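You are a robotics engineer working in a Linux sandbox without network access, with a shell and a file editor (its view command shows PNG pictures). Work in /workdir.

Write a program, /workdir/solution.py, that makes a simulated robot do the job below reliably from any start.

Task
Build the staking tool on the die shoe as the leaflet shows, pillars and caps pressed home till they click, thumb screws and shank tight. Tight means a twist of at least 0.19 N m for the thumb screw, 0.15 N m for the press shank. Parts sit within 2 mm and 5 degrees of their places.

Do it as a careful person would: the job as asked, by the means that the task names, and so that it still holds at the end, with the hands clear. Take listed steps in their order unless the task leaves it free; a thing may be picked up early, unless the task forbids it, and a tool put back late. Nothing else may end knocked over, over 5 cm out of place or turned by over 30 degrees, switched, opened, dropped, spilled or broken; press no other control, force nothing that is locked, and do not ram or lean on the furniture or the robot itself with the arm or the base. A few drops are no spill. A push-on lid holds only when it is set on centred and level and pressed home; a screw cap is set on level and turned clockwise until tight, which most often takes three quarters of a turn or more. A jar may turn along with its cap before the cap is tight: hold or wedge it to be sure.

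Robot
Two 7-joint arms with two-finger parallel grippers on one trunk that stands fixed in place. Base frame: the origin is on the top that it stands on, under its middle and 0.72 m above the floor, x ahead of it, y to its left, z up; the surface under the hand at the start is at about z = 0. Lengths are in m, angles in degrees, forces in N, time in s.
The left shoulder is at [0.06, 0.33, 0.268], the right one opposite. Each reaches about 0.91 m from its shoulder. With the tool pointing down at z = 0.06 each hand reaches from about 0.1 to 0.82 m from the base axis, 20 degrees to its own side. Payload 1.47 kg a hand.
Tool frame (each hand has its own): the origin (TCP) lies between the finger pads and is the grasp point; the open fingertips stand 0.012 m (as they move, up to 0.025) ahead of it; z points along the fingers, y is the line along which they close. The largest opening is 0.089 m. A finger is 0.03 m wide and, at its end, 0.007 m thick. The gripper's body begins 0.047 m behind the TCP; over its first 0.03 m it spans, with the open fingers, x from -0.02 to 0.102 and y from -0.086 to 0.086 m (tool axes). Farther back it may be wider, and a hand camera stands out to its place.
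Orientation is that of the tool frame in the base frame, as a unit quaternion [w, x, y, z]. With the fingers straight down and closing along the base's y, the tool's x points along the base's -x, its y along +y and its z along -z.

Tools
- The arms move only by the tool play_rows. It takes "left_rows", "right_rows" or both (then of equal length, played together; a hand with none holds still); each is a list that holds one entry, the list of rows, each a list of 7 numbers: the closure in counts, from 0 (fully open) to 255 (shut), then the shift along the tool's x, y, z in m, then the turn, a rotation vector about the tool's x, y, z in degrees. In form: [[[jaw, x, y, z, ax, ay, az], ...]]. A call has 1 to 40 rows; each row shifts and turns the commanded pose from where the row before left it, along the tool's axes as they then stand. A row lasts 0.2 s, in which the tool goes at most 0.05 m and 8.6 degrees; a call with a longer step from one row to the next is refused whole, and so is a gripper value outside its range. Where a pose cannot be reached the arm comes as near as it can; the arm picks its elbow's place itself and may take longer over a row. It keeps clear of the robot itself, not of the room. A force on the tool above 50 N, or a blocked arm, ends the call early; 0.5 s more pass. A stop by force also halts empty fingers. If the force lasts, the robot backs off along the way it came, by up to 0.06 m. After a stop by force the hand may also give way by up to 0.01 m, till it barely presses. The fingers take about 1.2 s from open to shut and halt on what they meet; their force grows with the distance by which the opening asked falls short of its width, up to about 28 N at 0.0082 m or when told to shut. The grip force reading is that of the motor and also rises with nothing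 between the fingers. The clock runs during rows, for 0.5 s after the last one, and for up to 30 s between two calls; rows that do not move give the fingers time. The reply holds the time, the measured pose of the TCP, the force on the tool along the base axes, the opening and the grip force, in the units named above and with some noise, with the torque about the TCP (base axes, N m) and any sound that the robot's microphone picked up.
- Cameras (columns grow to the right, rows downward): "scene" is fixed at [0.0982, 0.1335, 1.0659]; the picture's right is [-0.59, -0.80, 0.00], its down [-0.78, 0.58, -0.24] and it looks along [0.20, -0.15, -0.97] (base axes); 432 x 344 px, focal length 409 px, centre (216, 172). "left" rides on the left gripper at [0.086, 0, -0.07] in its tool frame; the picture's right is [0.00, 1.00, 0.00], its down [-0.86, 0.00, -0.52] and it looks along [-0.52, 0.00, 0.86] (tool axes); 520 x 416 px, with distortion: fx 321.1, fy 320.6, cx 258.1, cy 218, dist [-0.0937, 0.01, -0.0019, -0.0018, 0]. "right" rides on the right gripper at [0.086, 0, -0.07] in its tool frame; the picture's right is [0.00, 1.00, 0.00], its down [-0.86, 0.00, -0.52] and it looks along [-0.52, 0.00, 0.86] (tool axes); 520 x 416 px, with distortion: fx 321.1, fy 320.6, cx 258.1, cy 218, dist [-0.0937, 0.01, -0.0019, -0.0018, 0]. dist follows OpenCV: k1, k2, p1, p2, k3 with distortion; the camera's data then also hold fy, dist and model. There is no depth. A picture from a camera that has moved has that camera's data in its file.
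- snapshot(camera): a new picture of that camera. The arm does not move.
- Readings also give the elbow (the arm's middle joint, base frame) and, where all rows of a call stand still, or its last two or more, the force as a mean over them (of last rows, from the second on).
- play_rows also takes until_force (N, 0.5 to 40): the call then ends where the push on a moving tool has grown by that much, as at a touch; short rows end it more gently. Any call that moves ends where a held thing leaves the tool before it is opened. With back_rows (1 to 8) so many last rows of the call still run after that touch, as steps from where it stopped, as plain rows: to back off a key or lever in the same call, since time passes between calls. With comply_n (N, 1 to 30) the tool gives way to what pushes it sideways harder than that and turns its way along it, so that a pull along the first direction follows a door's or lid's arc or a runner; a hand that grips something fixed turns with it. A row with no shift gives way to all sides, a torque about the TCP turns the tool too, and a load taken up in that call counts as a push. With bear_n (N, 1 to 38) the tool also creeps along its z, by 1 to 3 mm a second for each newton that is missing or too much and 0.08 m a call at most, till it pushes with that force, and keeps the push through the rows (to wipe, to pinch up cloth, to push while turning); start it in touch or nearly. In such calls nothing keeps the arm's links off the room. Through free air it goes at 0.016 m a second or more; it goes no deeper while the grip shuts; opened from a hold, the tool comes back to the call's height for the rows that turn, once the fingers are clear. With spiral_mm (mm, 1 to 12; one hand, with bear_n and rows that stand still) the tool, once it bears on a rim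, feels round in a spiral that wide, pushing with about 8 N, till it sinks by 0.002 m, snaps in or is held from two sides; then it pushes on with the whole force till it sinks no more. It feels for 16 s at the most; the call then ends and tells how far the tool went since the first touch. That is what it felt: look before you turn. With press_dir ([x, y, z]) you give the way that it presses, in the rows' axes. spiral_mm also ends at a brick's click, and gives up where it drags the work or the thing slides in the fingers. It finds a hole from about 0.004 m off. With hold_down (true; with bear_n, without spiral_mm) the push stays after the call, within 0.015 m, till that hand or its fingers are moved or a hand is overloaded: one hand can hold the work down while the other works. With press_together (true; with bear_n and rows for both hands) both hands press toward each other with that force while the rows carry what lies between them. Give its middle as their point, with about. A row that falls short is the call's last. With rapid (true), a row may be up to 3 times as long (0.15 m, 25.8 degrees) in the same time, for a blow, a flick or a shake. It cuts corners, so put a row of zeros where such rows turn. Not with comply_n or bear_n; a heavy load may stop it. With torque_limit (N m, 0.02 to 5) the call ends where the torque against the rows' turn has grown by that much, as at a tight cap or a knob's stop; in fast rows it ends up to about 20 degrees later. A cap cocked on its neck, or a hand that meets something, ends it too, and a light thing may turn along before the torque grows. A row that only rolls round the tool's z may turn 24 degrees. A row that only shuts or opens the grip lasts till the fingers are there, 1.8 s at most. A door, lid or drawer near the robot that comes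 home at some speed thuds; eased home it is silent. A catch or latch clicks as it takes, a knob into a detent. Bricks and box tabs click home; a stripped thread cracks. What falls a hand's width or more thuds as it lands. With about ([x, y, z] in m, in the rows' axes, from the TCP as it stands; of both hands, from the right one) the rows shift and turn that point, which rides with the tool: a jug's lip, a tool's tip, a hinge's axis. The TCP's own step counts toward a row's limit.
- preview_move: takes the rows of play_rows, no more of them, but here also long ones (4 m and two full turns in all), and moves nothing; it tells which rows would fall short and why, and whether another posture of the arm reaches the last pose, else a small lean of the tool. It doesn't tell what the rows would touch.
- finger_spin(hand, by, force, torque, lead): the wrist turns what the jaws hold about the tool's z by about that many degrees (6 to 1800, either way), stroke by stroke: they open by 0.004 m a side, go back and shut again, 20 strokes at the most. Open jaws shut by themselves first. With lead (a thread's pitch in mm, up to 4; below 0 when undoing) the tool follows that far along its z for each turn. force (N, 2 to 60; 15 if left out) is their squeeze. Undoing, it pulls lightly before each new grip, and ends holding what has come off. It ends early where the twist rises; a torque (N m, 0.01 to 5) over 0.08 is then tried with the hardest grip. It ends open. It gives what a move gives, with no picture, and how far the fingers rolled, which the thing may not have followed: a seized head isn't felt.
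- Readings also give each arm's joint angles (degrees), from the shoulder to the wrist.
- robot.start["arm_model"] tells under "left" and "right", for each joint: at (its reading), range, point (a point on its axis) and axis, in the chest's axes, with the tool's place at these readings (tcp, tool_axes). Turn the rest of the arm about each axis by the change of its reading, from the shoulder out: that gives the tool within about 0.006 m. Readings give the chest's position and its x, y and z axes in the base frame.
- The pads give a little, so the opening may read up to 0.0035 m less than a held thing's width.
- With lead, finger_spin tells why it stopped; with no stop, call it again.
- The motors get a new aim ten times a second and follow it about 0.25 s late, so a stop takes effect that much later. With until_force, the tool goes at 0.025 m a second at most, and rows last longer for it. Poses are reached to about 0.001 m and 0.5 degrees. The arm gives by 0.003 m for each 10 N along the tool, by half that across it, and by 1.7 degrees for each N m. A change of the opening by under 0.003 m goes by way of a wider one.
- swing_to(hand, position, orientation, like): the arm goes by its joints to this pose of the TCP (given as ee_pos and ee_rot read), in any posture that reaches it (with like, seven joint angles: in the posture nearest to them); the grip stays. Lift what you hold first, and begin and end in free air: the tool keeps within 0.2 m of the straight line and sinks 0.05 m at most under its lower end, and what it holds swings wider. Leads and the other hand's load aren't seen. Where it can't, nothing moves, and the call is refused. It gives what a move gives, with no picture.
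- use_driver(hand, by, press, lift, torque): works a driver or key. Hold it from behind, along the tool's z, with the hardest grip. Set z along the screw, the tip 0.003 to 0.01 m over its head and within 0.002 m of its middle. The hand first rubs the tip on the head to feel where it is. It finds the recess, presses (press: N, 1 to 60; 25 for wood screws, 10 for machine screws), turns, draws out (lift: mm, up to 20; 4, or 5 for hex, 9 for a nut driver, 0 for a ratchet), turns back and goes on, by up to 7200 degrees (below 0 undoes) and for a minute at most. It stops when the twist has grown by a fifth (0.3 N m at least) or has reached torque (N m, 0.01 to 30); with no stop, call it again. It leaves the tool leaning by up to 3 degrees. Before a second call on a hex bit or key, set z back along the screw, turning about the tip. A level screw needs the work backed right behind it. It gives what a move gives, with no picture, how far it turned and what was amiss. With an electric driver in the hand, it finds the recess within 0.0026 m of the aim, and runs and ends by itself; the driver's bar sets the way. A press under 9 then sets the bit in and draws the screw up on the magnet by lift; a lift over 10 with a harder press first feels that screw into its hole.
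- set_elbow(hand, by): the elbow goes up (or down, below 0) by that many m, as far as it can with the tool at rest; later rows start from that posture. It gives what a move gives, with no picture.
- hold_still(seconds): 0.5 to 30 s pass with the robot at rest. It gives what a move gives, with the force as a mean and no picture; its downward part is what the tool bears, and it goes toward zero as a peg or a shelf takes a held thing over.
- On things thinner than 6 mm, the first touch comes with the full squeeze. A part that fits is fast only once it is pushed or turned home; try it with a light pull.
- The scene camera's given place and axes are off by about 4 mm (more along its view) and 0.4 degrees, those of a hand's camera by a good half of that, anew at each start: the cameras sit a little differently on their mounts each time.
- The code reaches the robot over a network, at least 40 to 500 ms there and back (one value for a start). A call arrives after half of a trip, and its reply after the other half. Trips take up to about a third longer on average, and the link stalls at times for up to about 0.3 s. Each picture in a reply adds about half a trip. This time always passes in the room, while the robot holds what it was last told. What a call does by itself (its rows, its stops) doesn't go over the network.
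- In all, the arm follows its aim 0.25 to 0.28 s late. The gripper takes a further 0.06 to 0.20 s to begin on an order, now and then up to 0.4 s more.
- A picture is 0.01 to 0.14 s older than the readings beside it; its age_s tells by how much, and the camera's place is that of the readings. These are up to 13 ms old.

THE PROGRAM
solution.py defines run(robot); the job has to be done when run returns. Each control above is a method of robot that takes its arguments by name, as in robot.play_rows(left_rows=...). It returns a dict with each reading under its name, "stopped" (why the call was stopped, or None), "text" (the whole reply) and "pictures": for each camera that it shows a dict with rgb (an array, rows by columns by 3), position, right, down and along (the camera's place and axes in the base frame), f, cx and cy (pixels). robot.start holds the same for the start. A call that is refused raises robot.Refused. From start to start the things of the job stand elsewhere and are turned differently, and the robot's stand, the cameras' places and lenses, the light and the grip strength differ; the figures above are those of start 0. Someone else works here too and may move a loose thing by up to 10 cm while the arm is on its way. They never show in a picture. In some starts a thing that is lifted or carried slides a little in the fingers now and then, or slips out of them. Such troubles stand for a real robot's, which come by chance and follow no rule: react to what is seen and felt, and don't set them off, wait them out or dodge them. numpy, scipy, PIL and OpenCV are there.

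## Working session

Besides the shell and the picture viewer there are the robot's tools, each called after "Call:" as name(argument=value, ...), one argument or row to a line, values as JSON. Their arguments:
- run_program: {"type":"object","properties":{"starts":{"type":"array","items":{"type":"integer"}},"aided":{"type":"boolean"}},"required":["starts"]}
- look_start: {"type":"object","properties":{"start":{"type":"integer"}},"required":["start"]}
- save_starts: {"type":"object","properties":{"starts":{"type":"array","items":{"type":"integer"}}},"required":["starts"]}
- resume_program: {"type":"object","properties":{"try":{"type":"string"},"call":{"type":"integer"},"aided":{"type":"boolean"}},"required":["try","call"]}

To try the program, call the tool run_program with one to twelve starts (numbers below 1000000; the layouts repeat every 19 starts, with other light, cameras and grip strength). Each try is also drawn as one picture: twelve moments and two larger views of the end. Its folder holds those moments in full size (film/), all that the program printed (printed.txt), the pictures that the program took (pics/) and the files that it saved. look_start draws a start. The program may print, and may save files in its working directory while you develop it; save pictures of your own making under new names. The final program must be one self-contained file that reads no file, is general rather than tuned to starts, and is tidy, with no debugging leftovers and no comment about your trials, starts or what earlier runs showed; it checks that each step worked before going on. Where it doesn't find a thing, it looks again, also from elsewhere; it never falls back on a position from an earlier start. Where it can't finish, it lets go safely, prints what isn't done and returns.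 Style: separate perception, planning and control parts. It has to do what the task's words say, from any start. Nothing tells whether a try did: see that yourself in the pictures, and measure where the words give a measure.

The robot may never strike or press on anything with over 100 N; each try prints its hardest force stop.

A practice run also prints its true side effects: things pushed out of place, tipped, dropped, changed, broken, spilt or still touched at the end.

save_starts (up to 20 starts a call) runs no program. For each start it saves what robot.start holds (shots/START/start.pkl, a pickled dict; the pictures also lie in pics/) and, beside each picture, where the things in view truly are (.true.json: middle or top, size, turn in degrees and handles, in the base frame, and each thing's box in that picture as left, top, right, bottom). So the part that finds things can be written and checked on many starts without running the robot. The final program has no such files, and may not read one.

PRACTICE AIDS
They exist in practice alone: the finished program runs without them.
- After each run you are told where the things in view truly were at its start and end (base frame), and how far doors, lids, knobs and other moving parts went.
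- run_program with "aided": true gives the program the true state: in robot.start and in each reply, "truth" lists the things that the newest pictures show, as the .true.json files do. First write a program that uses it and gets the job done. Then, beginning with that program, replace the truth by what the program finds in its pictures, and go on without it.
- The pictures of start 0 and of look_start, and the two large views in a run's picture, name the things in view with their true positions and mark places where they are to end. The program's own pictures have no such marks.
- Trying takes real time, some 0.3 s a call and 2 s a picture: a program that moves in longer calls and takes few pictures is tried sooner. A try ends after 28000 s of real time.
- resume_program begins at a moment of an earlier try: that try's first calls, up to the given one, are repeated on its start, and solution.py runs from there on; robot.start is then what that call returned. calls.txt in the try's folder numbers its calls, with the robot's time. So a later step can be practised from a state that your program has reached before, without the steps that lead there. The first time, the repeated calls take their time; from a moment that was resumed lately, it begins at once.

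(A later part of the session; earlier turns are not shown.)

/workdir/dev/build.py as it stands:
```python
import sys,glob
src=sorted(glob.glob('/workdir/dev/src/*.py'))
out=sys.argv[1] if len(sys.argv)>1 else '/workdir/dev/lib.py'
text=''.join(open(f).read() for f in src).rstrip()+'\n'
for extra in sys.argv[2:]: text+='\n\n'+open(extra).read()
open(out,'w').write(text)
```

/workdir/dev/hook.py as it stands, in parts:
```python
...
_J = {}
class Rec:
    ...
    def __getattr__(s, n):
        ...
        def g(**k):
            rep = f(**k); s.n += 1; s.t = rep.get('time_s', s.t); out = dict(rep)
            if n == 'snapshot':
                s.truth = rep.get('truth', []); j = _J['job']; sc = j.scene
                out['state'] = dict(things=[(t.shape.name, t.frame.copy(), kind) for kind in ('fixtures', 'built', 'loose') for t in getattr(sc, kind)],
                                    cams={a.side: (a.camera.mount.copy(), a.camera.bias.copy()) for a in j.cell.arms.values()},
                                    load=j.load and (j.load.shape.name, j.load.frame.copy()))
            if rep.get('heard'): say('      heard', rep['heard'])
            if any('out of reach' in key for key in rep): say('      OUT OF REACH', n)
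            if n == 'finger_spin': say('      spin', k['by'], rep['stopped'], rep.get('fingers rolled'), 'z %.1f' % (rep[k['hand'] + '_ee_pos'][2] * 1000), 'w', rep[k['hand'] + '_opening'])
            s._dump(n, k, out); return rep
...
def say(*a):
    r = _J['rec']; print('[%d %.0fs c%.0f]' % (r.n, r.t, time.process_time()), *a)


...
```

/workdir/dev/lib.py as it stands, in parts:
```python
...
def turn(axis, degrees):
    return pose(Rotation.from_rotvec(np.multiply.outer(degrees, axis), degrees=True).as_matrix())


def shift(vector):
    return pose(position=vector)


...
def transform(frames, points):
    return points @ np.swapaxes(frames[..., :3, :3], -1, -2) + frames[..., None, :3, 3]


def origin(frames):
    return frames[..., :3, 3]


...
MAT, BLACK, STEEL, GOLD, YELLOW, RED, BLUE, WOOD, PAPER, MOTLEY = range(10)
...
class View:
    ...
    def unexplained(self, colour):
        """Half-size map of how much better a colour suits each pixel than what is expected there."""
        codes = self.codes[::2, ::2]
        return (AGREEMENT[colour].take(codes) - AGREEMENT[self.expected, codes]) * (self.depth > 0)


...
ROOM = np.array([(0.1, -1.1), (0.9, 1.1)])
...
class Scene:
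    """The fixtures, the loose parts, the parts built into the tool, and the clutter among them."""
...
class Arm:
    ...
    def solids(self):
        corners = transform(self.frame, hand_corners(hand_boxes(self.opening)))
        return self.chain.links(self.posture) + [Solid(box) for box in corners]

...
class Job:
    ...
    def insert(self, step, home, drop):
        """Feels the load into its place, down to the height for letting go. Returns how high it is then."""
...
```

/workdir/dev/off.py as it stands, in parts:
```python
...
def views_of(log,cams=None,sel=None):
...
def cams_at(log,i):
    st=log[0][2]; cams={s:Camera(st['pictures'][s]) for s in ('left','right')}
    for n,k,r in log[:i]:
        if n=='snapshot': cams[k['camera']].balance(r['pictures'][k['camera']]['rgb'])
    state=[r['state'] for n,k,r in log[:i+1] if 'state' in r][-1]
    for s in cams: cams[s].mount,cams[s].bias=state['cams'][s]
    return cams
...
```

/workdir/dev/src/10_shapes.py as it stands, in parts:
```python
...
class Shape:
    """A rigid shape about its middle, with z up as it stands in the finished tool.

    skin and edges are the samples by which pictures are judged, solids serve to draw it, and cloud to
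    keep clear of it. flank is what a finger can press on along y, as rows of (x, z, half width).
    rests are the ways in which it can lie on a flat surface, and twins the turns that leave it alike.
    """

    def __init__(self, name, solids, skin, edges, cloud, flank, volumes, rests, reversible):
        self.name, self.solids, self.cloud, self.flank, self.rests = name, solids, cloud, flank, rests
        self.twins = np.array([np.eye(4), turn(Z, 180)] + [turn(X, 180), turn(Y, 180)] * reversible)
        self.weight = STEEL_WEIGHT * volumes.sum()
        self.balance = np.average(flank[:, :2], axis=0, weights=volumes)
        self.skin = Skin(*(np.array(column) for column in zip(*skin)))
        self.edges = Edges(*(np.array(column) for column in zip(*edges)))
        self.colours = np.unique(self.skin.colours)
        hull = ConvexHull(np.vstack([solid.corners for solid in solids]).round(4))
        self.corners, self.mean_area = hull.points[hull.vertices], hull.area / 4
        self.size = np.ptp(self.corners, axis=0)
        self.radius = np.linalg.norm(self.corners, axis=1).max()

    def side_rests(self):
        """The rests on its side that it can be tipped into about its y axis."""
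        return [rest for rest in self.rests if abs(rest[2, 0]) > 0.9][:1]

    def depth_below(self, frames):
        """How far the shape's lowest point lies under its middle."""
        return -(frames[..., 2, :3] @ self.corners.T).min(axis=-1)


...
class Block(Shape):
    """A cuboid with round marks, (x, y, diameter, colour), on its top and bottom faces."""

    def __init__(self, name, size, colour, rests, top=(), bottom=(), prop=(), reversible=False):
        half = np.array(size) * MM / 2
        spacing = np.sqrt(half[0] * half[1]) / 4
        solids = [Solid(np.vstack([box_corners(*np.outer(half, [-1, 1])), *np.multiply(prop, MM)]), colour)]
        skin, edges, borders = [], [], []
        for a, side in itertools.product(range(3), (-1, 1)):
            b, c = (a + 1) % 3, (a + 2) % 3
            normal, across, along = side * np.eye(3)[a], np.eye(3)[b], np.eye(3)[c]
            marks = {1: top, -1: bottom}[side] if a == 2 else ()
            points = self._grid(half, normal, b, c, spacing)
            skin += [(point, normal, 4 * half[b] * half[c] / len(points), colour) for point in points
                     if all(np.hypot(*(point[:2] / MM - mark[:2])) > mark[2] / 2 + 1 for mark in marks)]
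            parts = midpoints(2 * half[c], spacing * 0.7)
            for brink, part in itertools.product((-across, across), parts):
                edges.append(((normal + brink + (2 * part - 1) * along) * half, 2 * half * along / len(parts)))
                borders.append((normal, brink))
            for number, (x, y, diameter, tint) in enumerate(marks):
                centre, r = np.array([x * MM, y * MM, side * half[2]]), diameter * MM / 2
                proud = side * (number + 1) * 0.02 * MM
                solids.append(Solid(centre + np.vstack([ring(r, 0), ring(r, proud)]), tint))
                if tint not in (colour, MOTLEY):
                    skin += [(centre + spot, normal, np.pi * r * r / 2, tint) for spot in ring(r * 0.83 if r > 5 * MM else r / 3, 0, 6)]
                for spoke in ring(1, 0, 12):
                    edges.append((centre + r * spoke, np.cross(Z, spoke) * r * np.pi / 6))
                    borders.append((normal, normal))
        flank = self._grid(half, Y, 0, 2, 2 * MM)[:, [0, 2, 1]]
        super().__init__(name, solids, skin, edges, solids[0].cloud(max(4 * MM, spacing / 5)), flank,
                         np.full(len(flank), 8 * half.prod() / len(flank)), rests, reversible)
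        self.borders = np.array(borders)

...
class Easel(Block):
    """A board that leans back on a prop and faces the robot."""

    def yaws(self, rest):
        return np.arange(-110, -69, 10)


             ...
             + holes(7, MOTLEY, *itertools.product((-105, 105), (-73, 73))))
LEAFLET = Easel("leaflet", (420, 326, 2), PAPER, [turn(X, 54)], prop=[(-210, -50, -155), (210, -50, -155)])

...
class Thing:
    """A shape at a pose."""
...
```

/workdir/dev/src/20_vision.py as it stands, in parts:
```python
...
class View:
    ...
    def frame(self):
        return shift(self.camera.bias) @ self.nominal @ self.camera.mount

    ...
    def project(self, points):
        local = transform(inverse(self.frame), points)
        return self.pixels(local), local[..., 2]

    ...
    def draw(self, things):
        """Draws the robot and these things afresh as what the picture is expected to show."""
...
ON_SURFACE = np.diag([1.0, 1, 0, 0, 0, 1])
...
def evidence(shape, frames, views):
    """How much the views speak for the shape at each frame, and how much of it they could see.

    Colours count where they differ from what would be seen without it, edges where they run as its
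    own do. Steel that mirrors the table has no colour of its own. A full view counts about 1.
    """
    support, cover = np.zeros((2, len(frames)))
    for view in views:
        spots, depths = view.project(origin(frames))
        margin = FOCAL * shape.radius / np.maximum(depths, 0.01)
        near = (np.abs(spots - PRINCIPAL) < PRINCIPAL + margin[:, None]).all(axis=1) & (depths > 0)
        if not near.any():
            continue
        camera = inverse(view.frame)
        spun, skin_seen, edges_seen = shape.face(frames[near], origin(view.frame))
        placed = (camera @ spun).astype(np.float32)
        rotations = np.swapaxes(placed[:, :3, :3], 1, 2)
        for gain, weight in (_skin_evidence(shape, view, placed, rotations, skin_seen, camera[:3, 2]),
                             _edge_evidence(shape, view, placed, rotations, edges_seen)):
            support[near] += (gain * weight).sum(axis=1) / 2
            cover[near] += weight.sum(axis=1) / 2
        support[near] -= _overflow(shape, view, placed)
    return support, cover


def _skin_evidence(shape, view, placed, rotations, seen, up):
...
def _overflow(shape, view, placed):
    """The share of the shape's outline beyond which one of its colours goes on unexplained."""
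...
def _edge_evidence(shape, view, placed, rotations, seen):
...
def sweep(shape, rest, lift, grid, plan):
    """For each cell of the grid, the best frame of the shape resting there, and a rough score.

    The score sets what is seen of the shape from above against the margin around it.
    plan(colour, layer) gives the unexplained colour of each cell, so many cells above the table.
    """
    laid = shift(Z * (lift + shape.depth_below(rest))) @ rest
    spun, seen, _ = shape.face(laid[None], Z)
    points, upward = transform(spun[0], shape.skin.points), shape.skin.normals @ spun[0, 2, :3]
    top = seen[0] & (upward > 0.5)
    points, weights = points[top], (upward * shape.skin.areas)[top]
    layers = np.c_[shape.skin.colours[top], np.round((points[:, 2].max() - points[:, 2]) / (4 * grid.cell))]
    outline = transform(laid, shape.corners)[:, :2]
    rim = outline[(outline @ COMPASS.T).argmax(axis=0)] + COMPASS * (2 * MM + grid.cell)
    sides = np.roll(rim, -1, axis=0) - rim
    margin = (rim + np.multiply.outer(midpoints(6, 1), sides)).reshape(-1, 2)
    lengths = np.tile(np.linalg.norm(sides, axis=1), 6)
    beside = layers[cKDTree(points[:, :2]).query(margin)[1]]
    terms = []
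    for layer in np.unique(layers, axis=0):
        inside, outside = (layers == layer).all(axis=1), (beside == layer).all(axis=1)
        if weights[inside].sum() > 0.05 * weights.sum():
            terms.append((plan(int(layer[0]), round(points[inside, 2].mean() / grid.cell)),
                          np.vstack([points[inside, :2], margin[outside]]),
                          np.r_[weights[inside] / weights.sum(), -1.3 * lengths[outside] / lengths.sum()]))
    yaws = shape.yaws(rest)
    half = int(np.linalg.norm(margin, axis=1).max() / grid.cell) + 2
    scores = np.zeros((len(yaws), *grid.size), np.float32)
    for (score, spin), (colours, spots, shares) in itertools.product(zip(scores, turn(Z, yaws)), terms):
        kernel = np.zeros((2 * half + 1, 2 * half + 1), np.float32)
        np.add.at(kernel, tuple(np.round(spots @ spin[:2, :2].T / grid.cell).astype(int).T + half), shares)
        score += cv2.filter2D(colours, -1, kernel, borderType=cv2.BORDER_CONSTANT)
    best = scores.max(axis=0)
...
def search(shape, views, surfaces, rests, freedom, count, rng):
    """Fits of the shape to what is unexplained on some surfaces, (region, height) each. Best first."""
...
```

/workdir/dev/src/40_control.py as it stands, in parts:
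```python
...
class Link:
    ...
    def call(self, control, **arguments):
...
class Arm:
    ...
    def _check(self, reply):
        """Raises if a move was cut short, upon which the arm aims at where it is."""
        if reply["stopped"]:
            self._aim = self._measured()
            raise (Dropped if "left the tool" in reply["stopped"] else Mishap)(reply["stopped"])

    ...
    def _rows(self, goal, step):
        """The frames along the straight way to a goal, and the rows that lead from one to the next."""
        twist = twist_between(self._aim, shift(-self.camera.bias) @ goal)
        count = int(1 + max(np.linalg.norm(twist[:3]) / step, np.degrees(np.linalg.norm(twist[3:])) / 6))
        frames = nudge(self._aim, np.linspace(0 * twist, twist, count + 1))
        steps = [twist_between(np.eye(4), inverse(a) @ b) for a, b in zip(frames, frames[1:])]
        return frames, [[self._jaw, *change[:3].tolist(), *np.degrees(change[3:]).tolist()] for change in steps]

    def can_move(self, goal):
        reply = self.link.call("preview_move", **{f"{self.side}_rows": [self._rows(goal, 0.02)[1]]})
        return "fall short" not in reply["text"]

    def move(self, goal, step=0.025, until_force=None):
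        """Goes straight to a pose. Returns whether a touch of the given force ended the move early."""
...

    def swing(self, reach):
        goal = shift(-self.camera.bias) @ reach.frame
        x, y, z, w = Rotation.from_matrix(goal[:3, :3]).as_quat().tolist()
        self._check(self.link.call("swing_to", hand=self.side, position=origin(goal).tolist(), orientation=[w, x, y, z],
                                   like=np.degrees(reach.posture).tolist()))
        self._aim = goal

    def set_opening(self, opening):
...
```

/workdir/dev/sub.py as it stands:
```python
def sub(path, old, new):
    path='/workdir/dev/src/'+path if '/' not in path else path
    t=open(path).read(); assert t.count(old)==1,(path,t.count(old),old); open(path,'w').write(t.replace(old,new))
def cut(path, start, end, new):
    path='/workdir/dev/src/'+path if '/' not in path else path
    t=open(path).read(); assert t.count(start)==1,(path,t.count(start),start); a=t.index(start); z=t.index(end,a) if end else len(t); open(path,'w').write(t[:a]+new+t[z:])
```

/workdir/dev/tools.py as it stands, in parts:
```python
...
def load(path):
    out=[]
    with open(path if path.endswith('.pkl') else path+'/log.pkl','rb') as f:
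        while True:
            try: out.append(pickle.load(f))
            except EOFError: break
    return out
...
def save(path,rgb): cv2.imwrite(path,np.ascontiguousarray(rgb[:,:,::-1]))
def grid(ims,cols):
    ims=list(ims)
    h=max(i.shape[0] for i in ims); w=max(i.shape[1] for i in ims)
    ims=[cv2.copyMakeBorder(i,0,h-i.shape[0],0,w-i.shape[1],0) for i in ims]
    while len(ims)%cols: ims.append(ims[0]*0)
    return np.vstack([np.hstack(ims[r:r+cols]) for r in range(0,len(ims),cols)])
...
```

View /workdir/tmp/a.png

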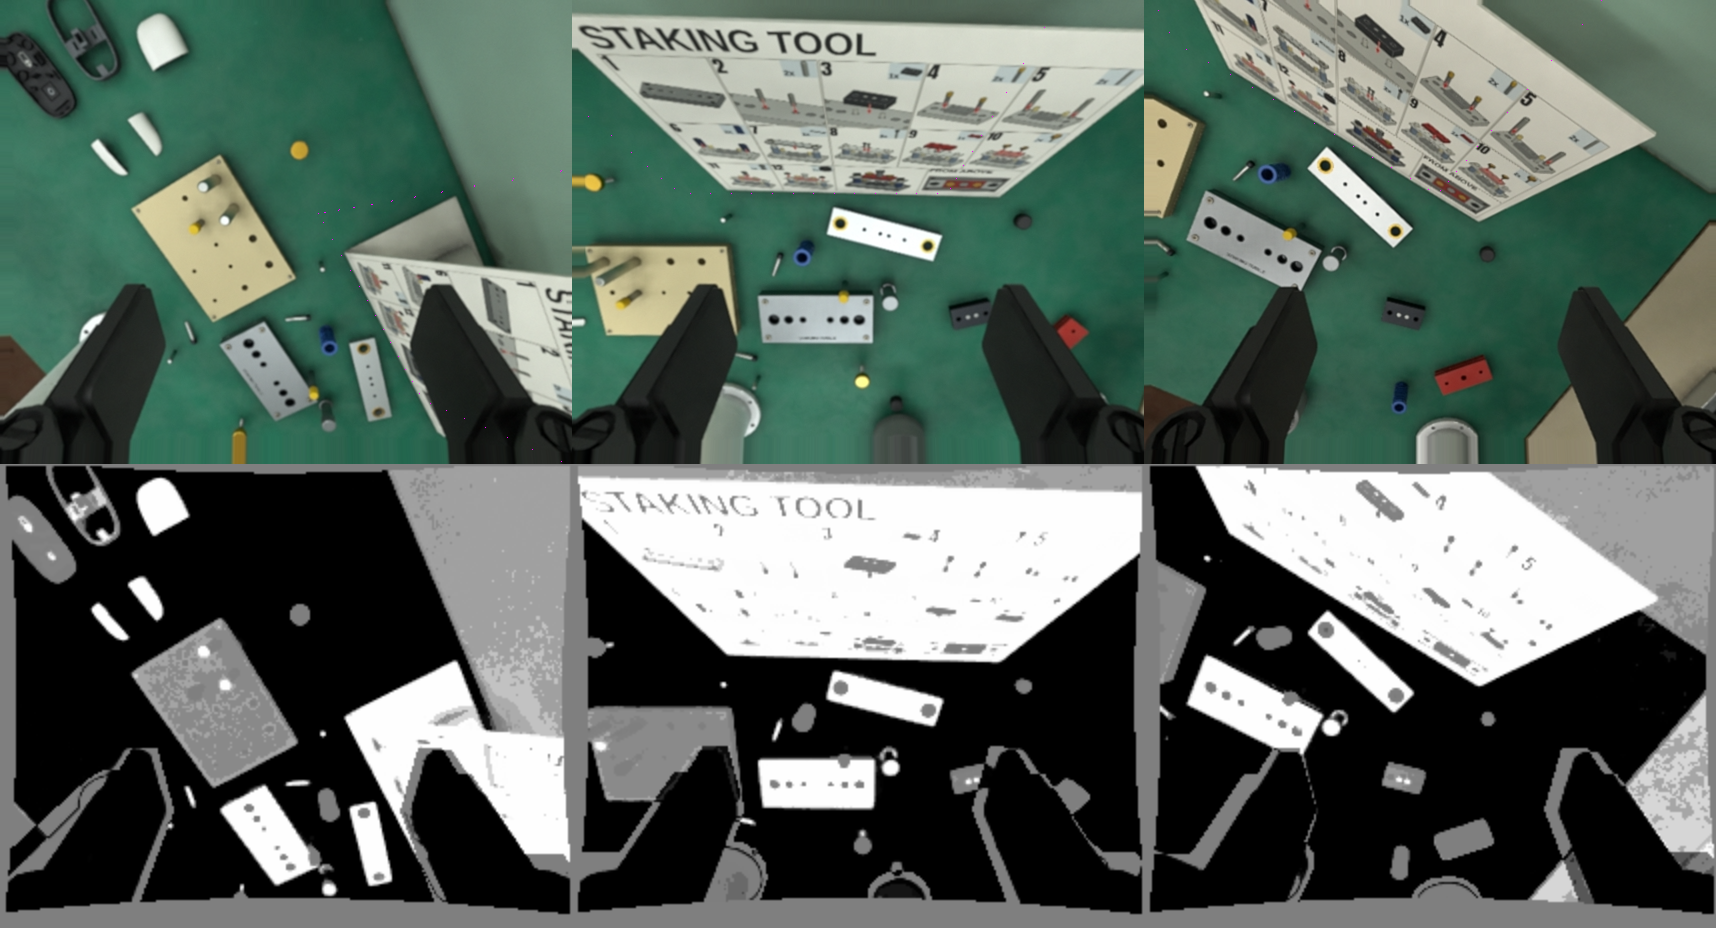

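```bash
cd /workdir; export OMP_NUM_THREADS=1 OPENBLAS_NUM_THREADS=1
python - <<'E'
import sys; sys.path.insert(0,'dev')
from sub import *
sub('10_shapes.py','''    rests are the ways in which it can lie on a flat surface, and twins the turns that leave it alike.
    """
''','''    rests are the ways in which it can lie on a flat surface, and twins the turns that leave it alike.
    """

    outlined = True
''')
sub('10_shapes.py','''on its top and bottom faces."""
''','''on its top and bottom faces."""

    fineness = 4
''')
sub('10_shapes.py','half[1]) / 4','half[1]) / self.fineness')
sub('10_shapes.py','''faces the robot."""
''','''faces the robot. The prop blurs its outline."""

    outlined, fineness = False, 14
''')
sub('20_vision.py','''        for gain, weight in (_skin_evidence(shape, view, placed, rotations, skin_seen, camera[:3, 2]),
                             _edge_evidence(shape, view, placed, rotations, edges_seen)):
            support[near] += (gain * weight).sum(axis=1) / 2
            cover[near] += weight.sum(axis=1) / 2
        support[near] -= _overflow(shape, view, placed)
''','''        cues = [_skin_evidence(shape, view, placed, rotations, skin_seen, camera[:3, 2])]
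        if shape.outlined:
            cues.append(_edge_evidence(shape, view, placed, rotations, edges_seen))
            support[near] -= _overflow(shape, view, placed)
        for gain, weight in cues:
            support[near] += (gain * weight).sum(axis=1) / len(cues)
            cover[near] += weight.sum(axis=1) / len(cues)
''')
sub('20_vision.py','''    terms = []
''','''    lengths *= 1.3 * shape.outlined / lengths.sum()
    terms = []
''')
sub('20_vision.py','-1.3 * lengths[outside] / lengths.sum()]','-lengths[outside]]')
E
python dev/build.py
cat > tmp/a2.py <<'E'
import sys; sys.path.insert(0,'/workdir/dev')
from off import *
ims=[]
for s in (0,1,5,17):
    log=load(f'runs/011_start{s}')
    vs,c=views_of(log,sel=range(22))
    vs=vs[:5]
    sc=Scene(); t0=time.time()
    for k in range(3):
        sc.draw(vs)
        fs=search(LEAFLET,vs,[(ROOM,0)],LEAFLET.rests,ON_SURFACE,1,sc.rng)
        for f in fs[:2]: print(s,k,'   ',origin(f.frame)*1000,np.degrees(np.arctan2(f.frame[1,0],f.frame[0,0])),f.merit,f.quality)
        if fs and k<2: sc.fixtures.append(Thing(LEAFLET,fs[0].frame))
    print(time.time()-t0)
    for v in vs[:4]:
        im=v.image.copy()
        for t in sc.fixtures:
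            P=transform(t.frame,t.shape.solids[0].corners); uv,d=v.project(P)
            for a,b in itertools.combinations(range(len(P)),2):
                if min(d[a],d[b])>0.03: cv2.line(im,tuple(uv[a].astype(int)),tuple(uv[b].astype(int)),(255,0,255),1)
        ims.append(cv2.resize(im,None,fx=.75,fy=.75,interpolation=cv2.INTER_AREA))
save('tmp/a.png',grid(ims,4))
E
python tmp/a2.py
```

```text
0 0     [629.73 -44.44 132.46] -90.12741254848964 1.105080116889006 0.769017754083671
0 0     [632.37 718.96 132.46] -90.20471532176613 0.6146653154978524 0.7502095840315931
0 1     [632.34 726.35 132.46] -90.22029905734045 0.6071370057941134 0.7507527542273532
0 1     [ 408.66 -693.53  132.46] -62.89484573300117 -0.001460125231849297 -0.00983039168994204
0 2     [ 663.99 1016.91  132.46] -105.11684090618833 0.010268697379659145 0.1333880172830584
0 2     [ 426.97 -679.44  132.46] -64.52632459296777 -0.017050272146585013 -0.0674691528099387
4.061657428741455
1 0     [600.54 100.34 132.46] -87.1460949307234 1.1180859871536235 0.7506538937306421
1 0     [626.5  927.56 132.46] -87.02923804756739 0.27511266282396396 0.4943632846796493
1 1     [626.05 920.07 132.46] -89.68351688209285 0.2701105672034725 0.48009255920641264
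1 1     [ 535.76 -616.55  132.46] -74.87295804973807 0.03772772369617343 0.19212262664809915
1 2     [ 248.26 -618.65  132.46] -119.36927712945216 0.036811190085358825 0.25022780319453203
1 2     [ 532.07 -622.29  132.46] -70.89755427900381 0.035501619044002015 0.19245374622704414
4.0976457595825195
5 0     [577.7  146.7  132.46] -89.25062690635185 1.0800048084407732 0.7201306506437768
5 0     [586.45 913.79 132.46] -85.82703478771711 0.5091703276084188 0.7126874939550899
5 1     [578.01 893.04 132.46] -90.04130387313135 0.47453310685872785 0.645243077250503
5 1     [ 279.56 -648.47  132.46] -64.71037998544698 0.012731606614828958 0.1393936422771362
5 2     [ 283.24 -649.05  132.46] -65.35865813400672 0.014615252344022275 0.1481545333997413
5 2     [ 500.1  -652.41  132.46] -68.03854784278114 0.006786956023092941 0.12533594254490793
4.184758901596069
17 0     [577.05  68.81 132.46] -91.54109839815847 1.1146694632394851 0.7773037629934755
17 0     [583.72 918.9  132.46] -85.92216663206568 0.4903992913513068 0.7296361436239714
17 1     [576.94 914.01 132.46] -89.96299662835972 0.49449850498398906 0.7298820934331737
17 1     [ 270.13 -641.37  132.46] -63.9347030934369 0.014492416181068689 0.14767765359324014
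17 2     [ 279.41 -648.22  132.46] -66.01248542073986 0.014004351159089951 0.14526520857014943
17 2     [ 254.08 -918.68  132.46] -118.75654144867002 0.007227558291756149 0.1065483625522268
3.7235310077667236
```

View /workdir/tmp/a.png

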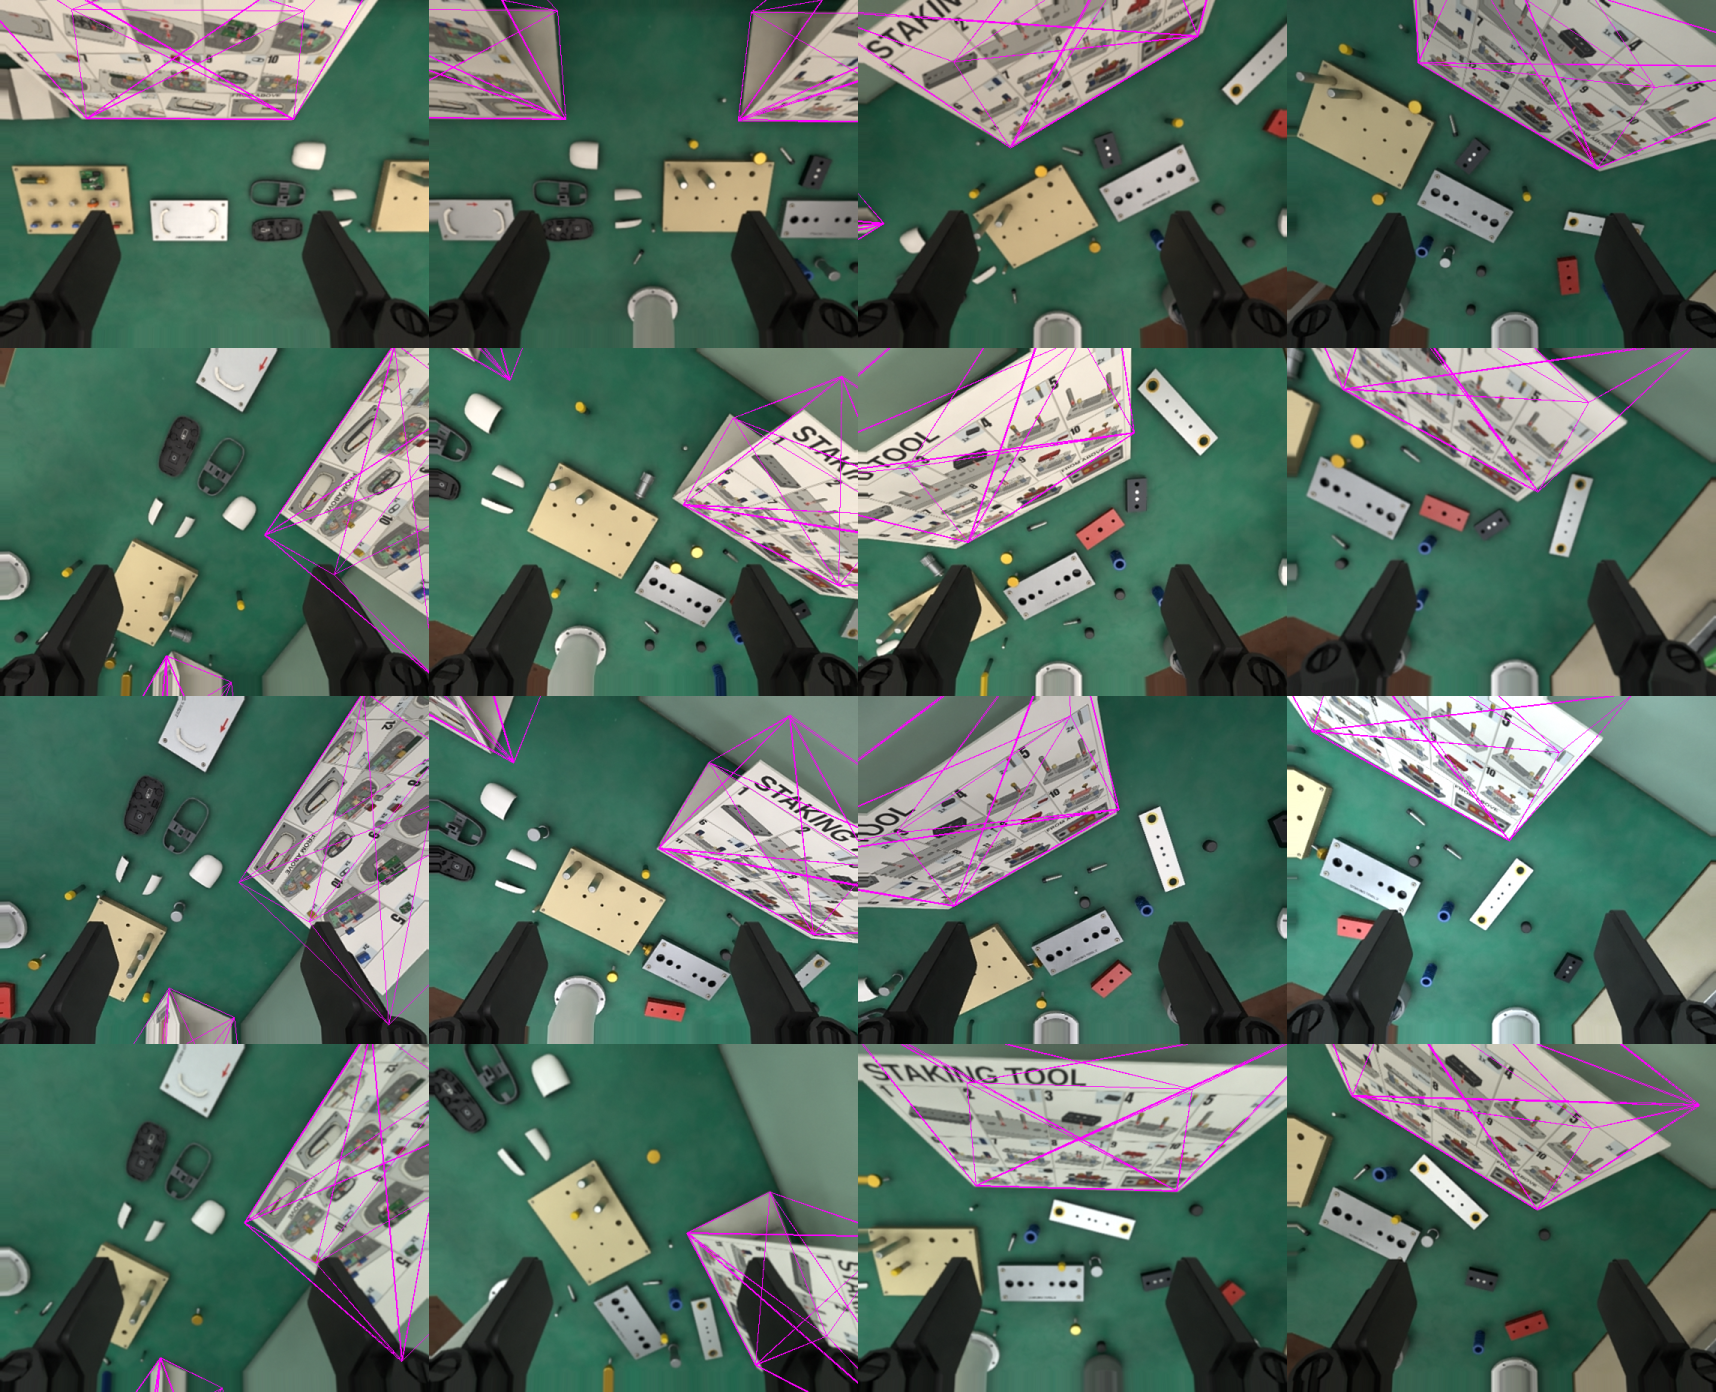

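```bash
cd /workdir; export OMP_NUM_THREADS=1 OPENBLAS_NUM_THREADS=1
cat > tmp/a3.py <<'E'
import sys; sys.path.insert(0,'/workdir/dev')
from off import *
from scipy.optimize import minimize
for s,x0,y0 in ((0,.63,-.045),(1,.6,.1),(5,.578,.147),(17,.577,.069)):
    log=load(f'runs/011_start{s}')
    cams=cams_at(log,len(log)-1)
    vs,c=views_of(log,cams)
    for v in vs: v.draw([]); v.m=v.unexplained(PAPER); v.m=np.where(v.depth>1,v.m-0.55,0).astype(np.float32)
    def corners(p):
        x,y,yaw,W,L,tilt,B=p
        t=np.radians(tilt); P=np.array([[0,s*W/2,0] for s in(-1,1)]+[[L*np.cos(t),s*W/2,L*np.sin(t)] for s in(-1,1)]+[[B,s*W/2,0] for s in(-1,1)])
        return transform(shift([x,y,0])@turn(Z,yaw),P)
    def sil(v,P):
        Q=np.array([a+(b-a)*k for a,b in itertools.combinations(P,2) for k in np.linspace(0,1,9)])
        uv,d=v.project(Q); uv=uv[d>0.03]; im=np.zeros(v.m.shape,np.uint8)
        if len(uv)>2: cv2.fillConvexPoly(im,cv2.convexHull(np.int32((uv-.5)/2*16)),255,cv2.LINE_AA,4)
        return im
    sc=np.array([.01,.01,1,.01,.01,1,.01]); p0=np.array([x0-.096,y0,0,.42,.31,54,.19])
    def cost(q):
        P=corners(p0+q*sc); return -sum((sil(v,P)*v.m).sum() for v in vs)/255
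    r=minimize(cost,np.zeros(7),method='Powell',options=dict(xtol=.02,maxfev=1500)); p=p0+r.x*sc
    print(s,p*[1000,1000,1,1000,1000,1,1000],r.fun,corners(p)[2]*1000)
E
python tmp/a3.py; cat shots/0/pics/*scene.true.json | head -c 600; grep -l leaflet shots/*/pics/*.true.json | head
```

```text
0 [535.22 -49.85  -0.37 413.34 314.36  63.3  118.94] -37039.38 [ 675.13 -257.42  280.85]
1 [488.74 122.04  -2.89 416.7  304.41  60.78 187.62] -56248.066 [626.65 -93.52 265.68]
5 [488.52 150.36   0.66 416.29 316.92  64.56 155.48] -31143.324 [627.05 -56.2  286.19]
17 [489.53  68.82  -1.28 411.61 313.05  62.92 139.42] -42857.08 [ 627.43 -140.12  278.73]
{"time_s": 0.0, "things": [{"name": "anvil block", "centre": [0.424, -0.009, 0.008], "size": [0.068, 0.04, 0.016], "yaw": 169.0, "tilt": 0, "foot_top_z": [0.0, 0.016], "box": [173, 128, 197, 157]}, {"name": "punch plate", "centre": [0.429, -0.344, 0.006], "size": [0.176, 0.044, 0.012], "yaw": -71.0, "tilt": 0, "foot_top_z": [0.0, 0.012], "box": [256, 47, 303, 103]}, {"name": "backing plate", "centre": [0.28, -0.35, 0.008], "size": [0.096, 0.044, 0.016], "yaw": 39.0, "tilt": 0, "foot_top_z": [0.0, 0.016], "box": [296, 100, 334, 124]}, {"name": "dowel pin", "centre": [0.569, 0.206, 0.015], "sizeshots/5/pics/000_left.true.json
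shots/5/pics/000_right.true.json
shots/5/pics/000_scene.true.json
shots/8/pics/000_left.true.json
shots/8/pics/000_right.true.json
shots/8/pics/000_scene.true.json
```

```bash
cd /workdir; python - <<'E'
import json,glob
for f in glob.glob('shots/*/pics/*.true.json'):
    for t in json.load(open(f))['things']:
        if 'leaflet' in t['name']: print(f,t)
E
grep -h -o '.\{0,100\}leaflet.\{0,200\}' runs/*/printed.txt | head -3
```

```text
shots/8/pics/000_scene.true.json {'name': 'leaflet', 'centre': [0.58, -0.125, 0.133], 'size': [0.42, 0.193, 0.265], 'yaw': -89.0, 'tilt': 0, 'foot_top_z': [0.0, 0.265], 'box': [106, 0, 225, 141]}
shots/8/pics/000_right.true.json {'name': 'leaflet', 'centre': [0.58, -0.125, 0.133], 'size': [0.42, 0.193, 0.265], 'yaw': -89.0, 'tilt': 0, 'foot_top_z': [0.0, 0.265], 'box': [302, 151, 540, 451]}
shots/8/pics/000_left.true.json {'name': 'leaflet', 'centre': [0.58, -0.125, 0.133], 'size': [0.42, 0.193, 0.265], 'yaw': -89.0, 'tilt': 0, 'foot_top_z': [0.0, 0.265], 'box': [-27, 156, 314, 450]}
shots/5/pics/000_scene.true.json {'name': 'leaflet', 'centre': [0.577, 0.15, 0.133], 'size': [0.42, 0.193, 0.265], 'yaw': -90.0, 'tilt': 0, 'foot_top_z': [0.0, 0.265], 'box': [208, 40, 351, 176]}
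shots/5/pics/000_right.true.json {'name': 'leaflet', 'centre': [0.577, 0.15, 0.133], 'size': [0.42, 0.193, 0.265], 'yaw': -90.0, 'tilt': 0, 'foot_top_z': [0.0, 0.265], 'box': [126, 187, 541, 448]}
shots/5/pics/000_left.true.json {'name': 'leaflet', 'centre': [0.577, 0.15, 0.133], 'size': [0.42, 0.193, 0.265], 'yaw': -90.0, 'tilt': 0, 'foot_top_z': [0.0, 0.265], 'box': [-28, 172, 215, 431]}
truth [{'name': 'leaflet', 'centre': [0.627, -0.05, 0.133], 'size': [0.42, 0.193, 0.265], 'yaw': -90.0, 'tilt': 0, 'foot_top_z': [0.0, 0.265]}] [0.279  0.0003 0.25  ]
, 'size': [0.026, 0.025, 0.048], 'yaw': -108.0, 'tilt': 1, 'foot_top_z': [0.189, 0.237]}, {'name': 'leaflet', 'centre': [0.627, -0.05, 0.133], 'size': [0.42, 0.193, 0.265], 'yaw': -90.0, 'tilt': 0, 'foot_top_z': [0.0, 0.265]}] [0.2803 0.     0.2503]
7], 'size': [0.025, 0.025, 0.055], 'yaw': 32.0, 'tilt': 0, 'foot_top_z': [0.179, 0.235]}, {'name': 'leaflet', 'centre': [0.627, -0.05, 0.133], 'size': [0.42, 0.193, 0.265], 'yaw': -90.0, 'tilt': 0, 'foot_top_z': [0.0, 0.265]}] [ 0.2808 -0.0001  0.2504]
```

```bash
cd /workdir; export OMP_NUM_THREADS=1 OPENBLAS_NUM_THREADS=1
python - <<'E'
import sys; sys.path.insert(0,'dev')
from sub import *
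sub('10_shapes.py','(420, 326, 2), PAPER, [turn(X, 54)], prop=[(-210, -50, -155), (210, -50, -155)]','(420, 303, 2), PAPER, [turn(X, 61)], prop=[(-210, -58, -168), (210, -58, -168)]')
sub('40_control.py','''        self._check(self.link.call("swing_to", hand=self.side, position=origin(goal).tolist(), orientation=[w, x, y, z],
                                   like=np.degrees(reach.posture).tolist()))
        self._aim = goal
''','''        try:
            reply = self.link.call("swing_to", hand=self.side, position=origin(goal).tolist(), orientation=[w, x, y, z],
                                   like=np.degrees(reach.posture).tolist())
        except Mishap:
            if not self.can_move(reach.frame):
                raise
            self.move(reach.frame)
        else:
            self._check(reply)
            self._aim = goal
''')
sub('40_control.py','self._rows(goal, 0.02)[1]','self._rows(goal, 0.04)[1]')
sub('40_control.py','''    def swing(self, reach):
''','''    def swing(self, reach):
        """Goes to a nearby pose by the joints or, where the robot finds no way, in a straight line."""
''')
sub('dev/hook.py','''            rep = f(**k); s.n += 1''','''            try: rep = f(**k)
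            except s.Refused as e: say('      REFUSED', n, e, np.array(k.get('position', 0)) * 1000, np.array(k.get('like', 0)), 'from', np.degrees(_J['job'].cell.arms[k.get('hand', 'left')].posture)); raise
            s.n += 1''')
E
python dev/build.py; python tmp/a2.py | grep -v ' 2  '; python dev/build.py solution.py dev/hook.py
```

```text
0 0     [642.41 -56.5  132.99] -77.7789956101688 0.9467808156210857 0.7899867745941647
0 0     [615.08 807.86 132.99] -114.19932475217027 0.18017031185942428 0.43025171721968486
0 1     [586.62 808.46 132.99] -112.14953948862694 0.0811876771231539 0.26473521481828965
0 1     [ 320.4  -811.33  132.99] -76.30757231656426 0.023004633560879784 0.20247490094542894
3.4499759674072266
1 0     [578.21 977.46 132.99] -104.25944976500706 0.15955997032017827 0.3781633991918315
1 0     [ 232.79 -615.67  132.99] -100.70113918655858 0.03419268609613725 0.2460901114021439
1 1     [ 232.93 -620.07  132.99] -101.86545246820043 0.03603505562285333 0.25963942335525814
1 1     [ 356.85 -810.27  132.99] -65.1114233386759 0.027394666017379034 0.22332627069715744
3.4373457431793213
5 0     [564.57 923.96 132.99] -102.00244596358664 0.38707363375297144 0.6408632984103242
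5 0     [ 213.87 1035.23  132.99] -67.4996555570335 0.018073130122303577 0.16669265944923956
5 1     [ 291.41 -758.43  132.99] -86.98998602234144 0.01315241614616337 0.13811990038501315
5 1     [ 519.78 -645.19  132.99] -66.664619406364 0.011986112592012588 0.1385701274919361
3.752866506576538
17 0     [560.26  77.22 132.99] -91.94626491658626 0.984059120373638 0.8065752357087996
17 0     [563.66 917.34 132.99] -103.83472462479268 0.3795094310260431 0.6404502511090627
17 1     [567.8  928.41 132.99] -104.57011835532232 0.40103327429163166 0.686217582456102
17 1     [ 263.43 -759.26  132.99] -112.09426658959728 0.0060066638899854636 0.0834535989325308
3.807729959487915
```

Call:
run_program(
  starts=[0,1,2,5,6,17],
  aided=true,
)

```text
start 0: the simulator could not run this start; take another

start 1: the simulator could not run this start; take another

start 2: the simulator could not run this start; take another

start 5: the simulator could not run this start; take another

start 6: the simulator could not run this start; take another

start 17: the simulator could not run this start; take another
```

```bash
cd /workdir; export OMP_NUM_THREADS=1 OPENBLAS_NUM_THREADS=1
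python - <<'E'
import sys; sys.path.insert(0,'dev')
from sub import *
sub('20_vision.py','(upward > 0.5)','(upward > 0.45)')
E
python dev/build.py; python tmp/a2.py | grep -v ' 2  '; python dev/build.py solution.py dev/hook.py; ls runs | tail; ls -la runs/012_start0 2>/dev/null; free -m; df -h . | tail -1
```

```text
0 0     [607.96 -53.34 132.99] -89.60033232801011 1.0106256020636488 0.7762176528829432
0 0     [616.28 717.75 132.99] -86.86515525051634 0.5289454309264409 0.7028184906214687
0 1     [610.49 727.62 132.99] -88.84701156577793 0.542687178756422 0.7296773206779995
0 1     [390.53 780.79 132.99] -102.49728367625076 0.00764161305884834 0.1060947623579137
5.673583030700684
1 0     [576.55 123.28 132.99] -88.78295240473322 1.0442176654373148 0.7957326779197864
1 0     [599.42 966.41 132.99] -86.09218024893579 0.33619066114221774 0.6378898103910273
1 1     [603.34 979.49 132.99] -89.84050941617613 0.35856909254321684 0.7080536324131638
1 1     [ 532.8  -617.27  132.99] -67.23914825264548 0.03926779687824032 0.22265837912469083
4.787283420562744
5 0     [573.23 160.29 132.99] -85.36957163206174 1.0190537157225663 0.7917335728200899
5 0     [558.74 922.92 132.99] -88.46887850174254 0.48835370665620653 0.7347275342766051
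5 1     [557.65 920.23 132.99] -88.86609925438431 0.49399689621720866 0.7354416540557164
5 1     [ 536.85 -657.28  132.99] -67.62167975406713 0.015284762103175368 0.15102578464205227
5.151473760604858
17 0     [573.04  82.68 132.99] -89.87260586083349 0.9713609622473811 0.7791140656427233
17 0     [561.75 885.87 132.99] -90.67423360814165 0.4242075818582488 0.6472872657016033
17 1     [557.19 890.24 132.99] -88.79454324555707 0.42274215094401496 0.6459283388905537
17 1     [327.4  230.37 132.99] -80.11316144998426 0.007190373081491081 0.10086784633210438
4.934489488601685
011_start0
011_start1
011_start17
011_start5
012_start0
012_start1
012_start17
012_start2
012_start5
012_start6
total 20516
drwxr-xr-x  4 agent agent     4096 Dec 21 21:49 .
drwxr-xr-x 35 agent agent     4096 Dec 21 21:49 ..
drwxr-xr-x  2 agent agent     4096 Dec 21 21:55 .link
-rw-r--r--  1 agent agent 20874394 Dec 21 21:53 log.pkl
-rw-r--r--  1 agent agent      857 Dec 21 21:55 out.txt
drwxr-xr-x  2 agent agent     4096 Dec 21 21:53 pics
-rw-r--r--  1 agent agent        0 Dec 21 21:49 printed.txt
-rw-r--r--  1 agent agent   104146 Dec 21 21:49 solution.py
               total        used        free      shared  buff/cache   available
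Mem:            3987         362        3316          13         530        3624
Swap:              0           0           0
/dev/vda        252G  2.4G   79G   3% /
```

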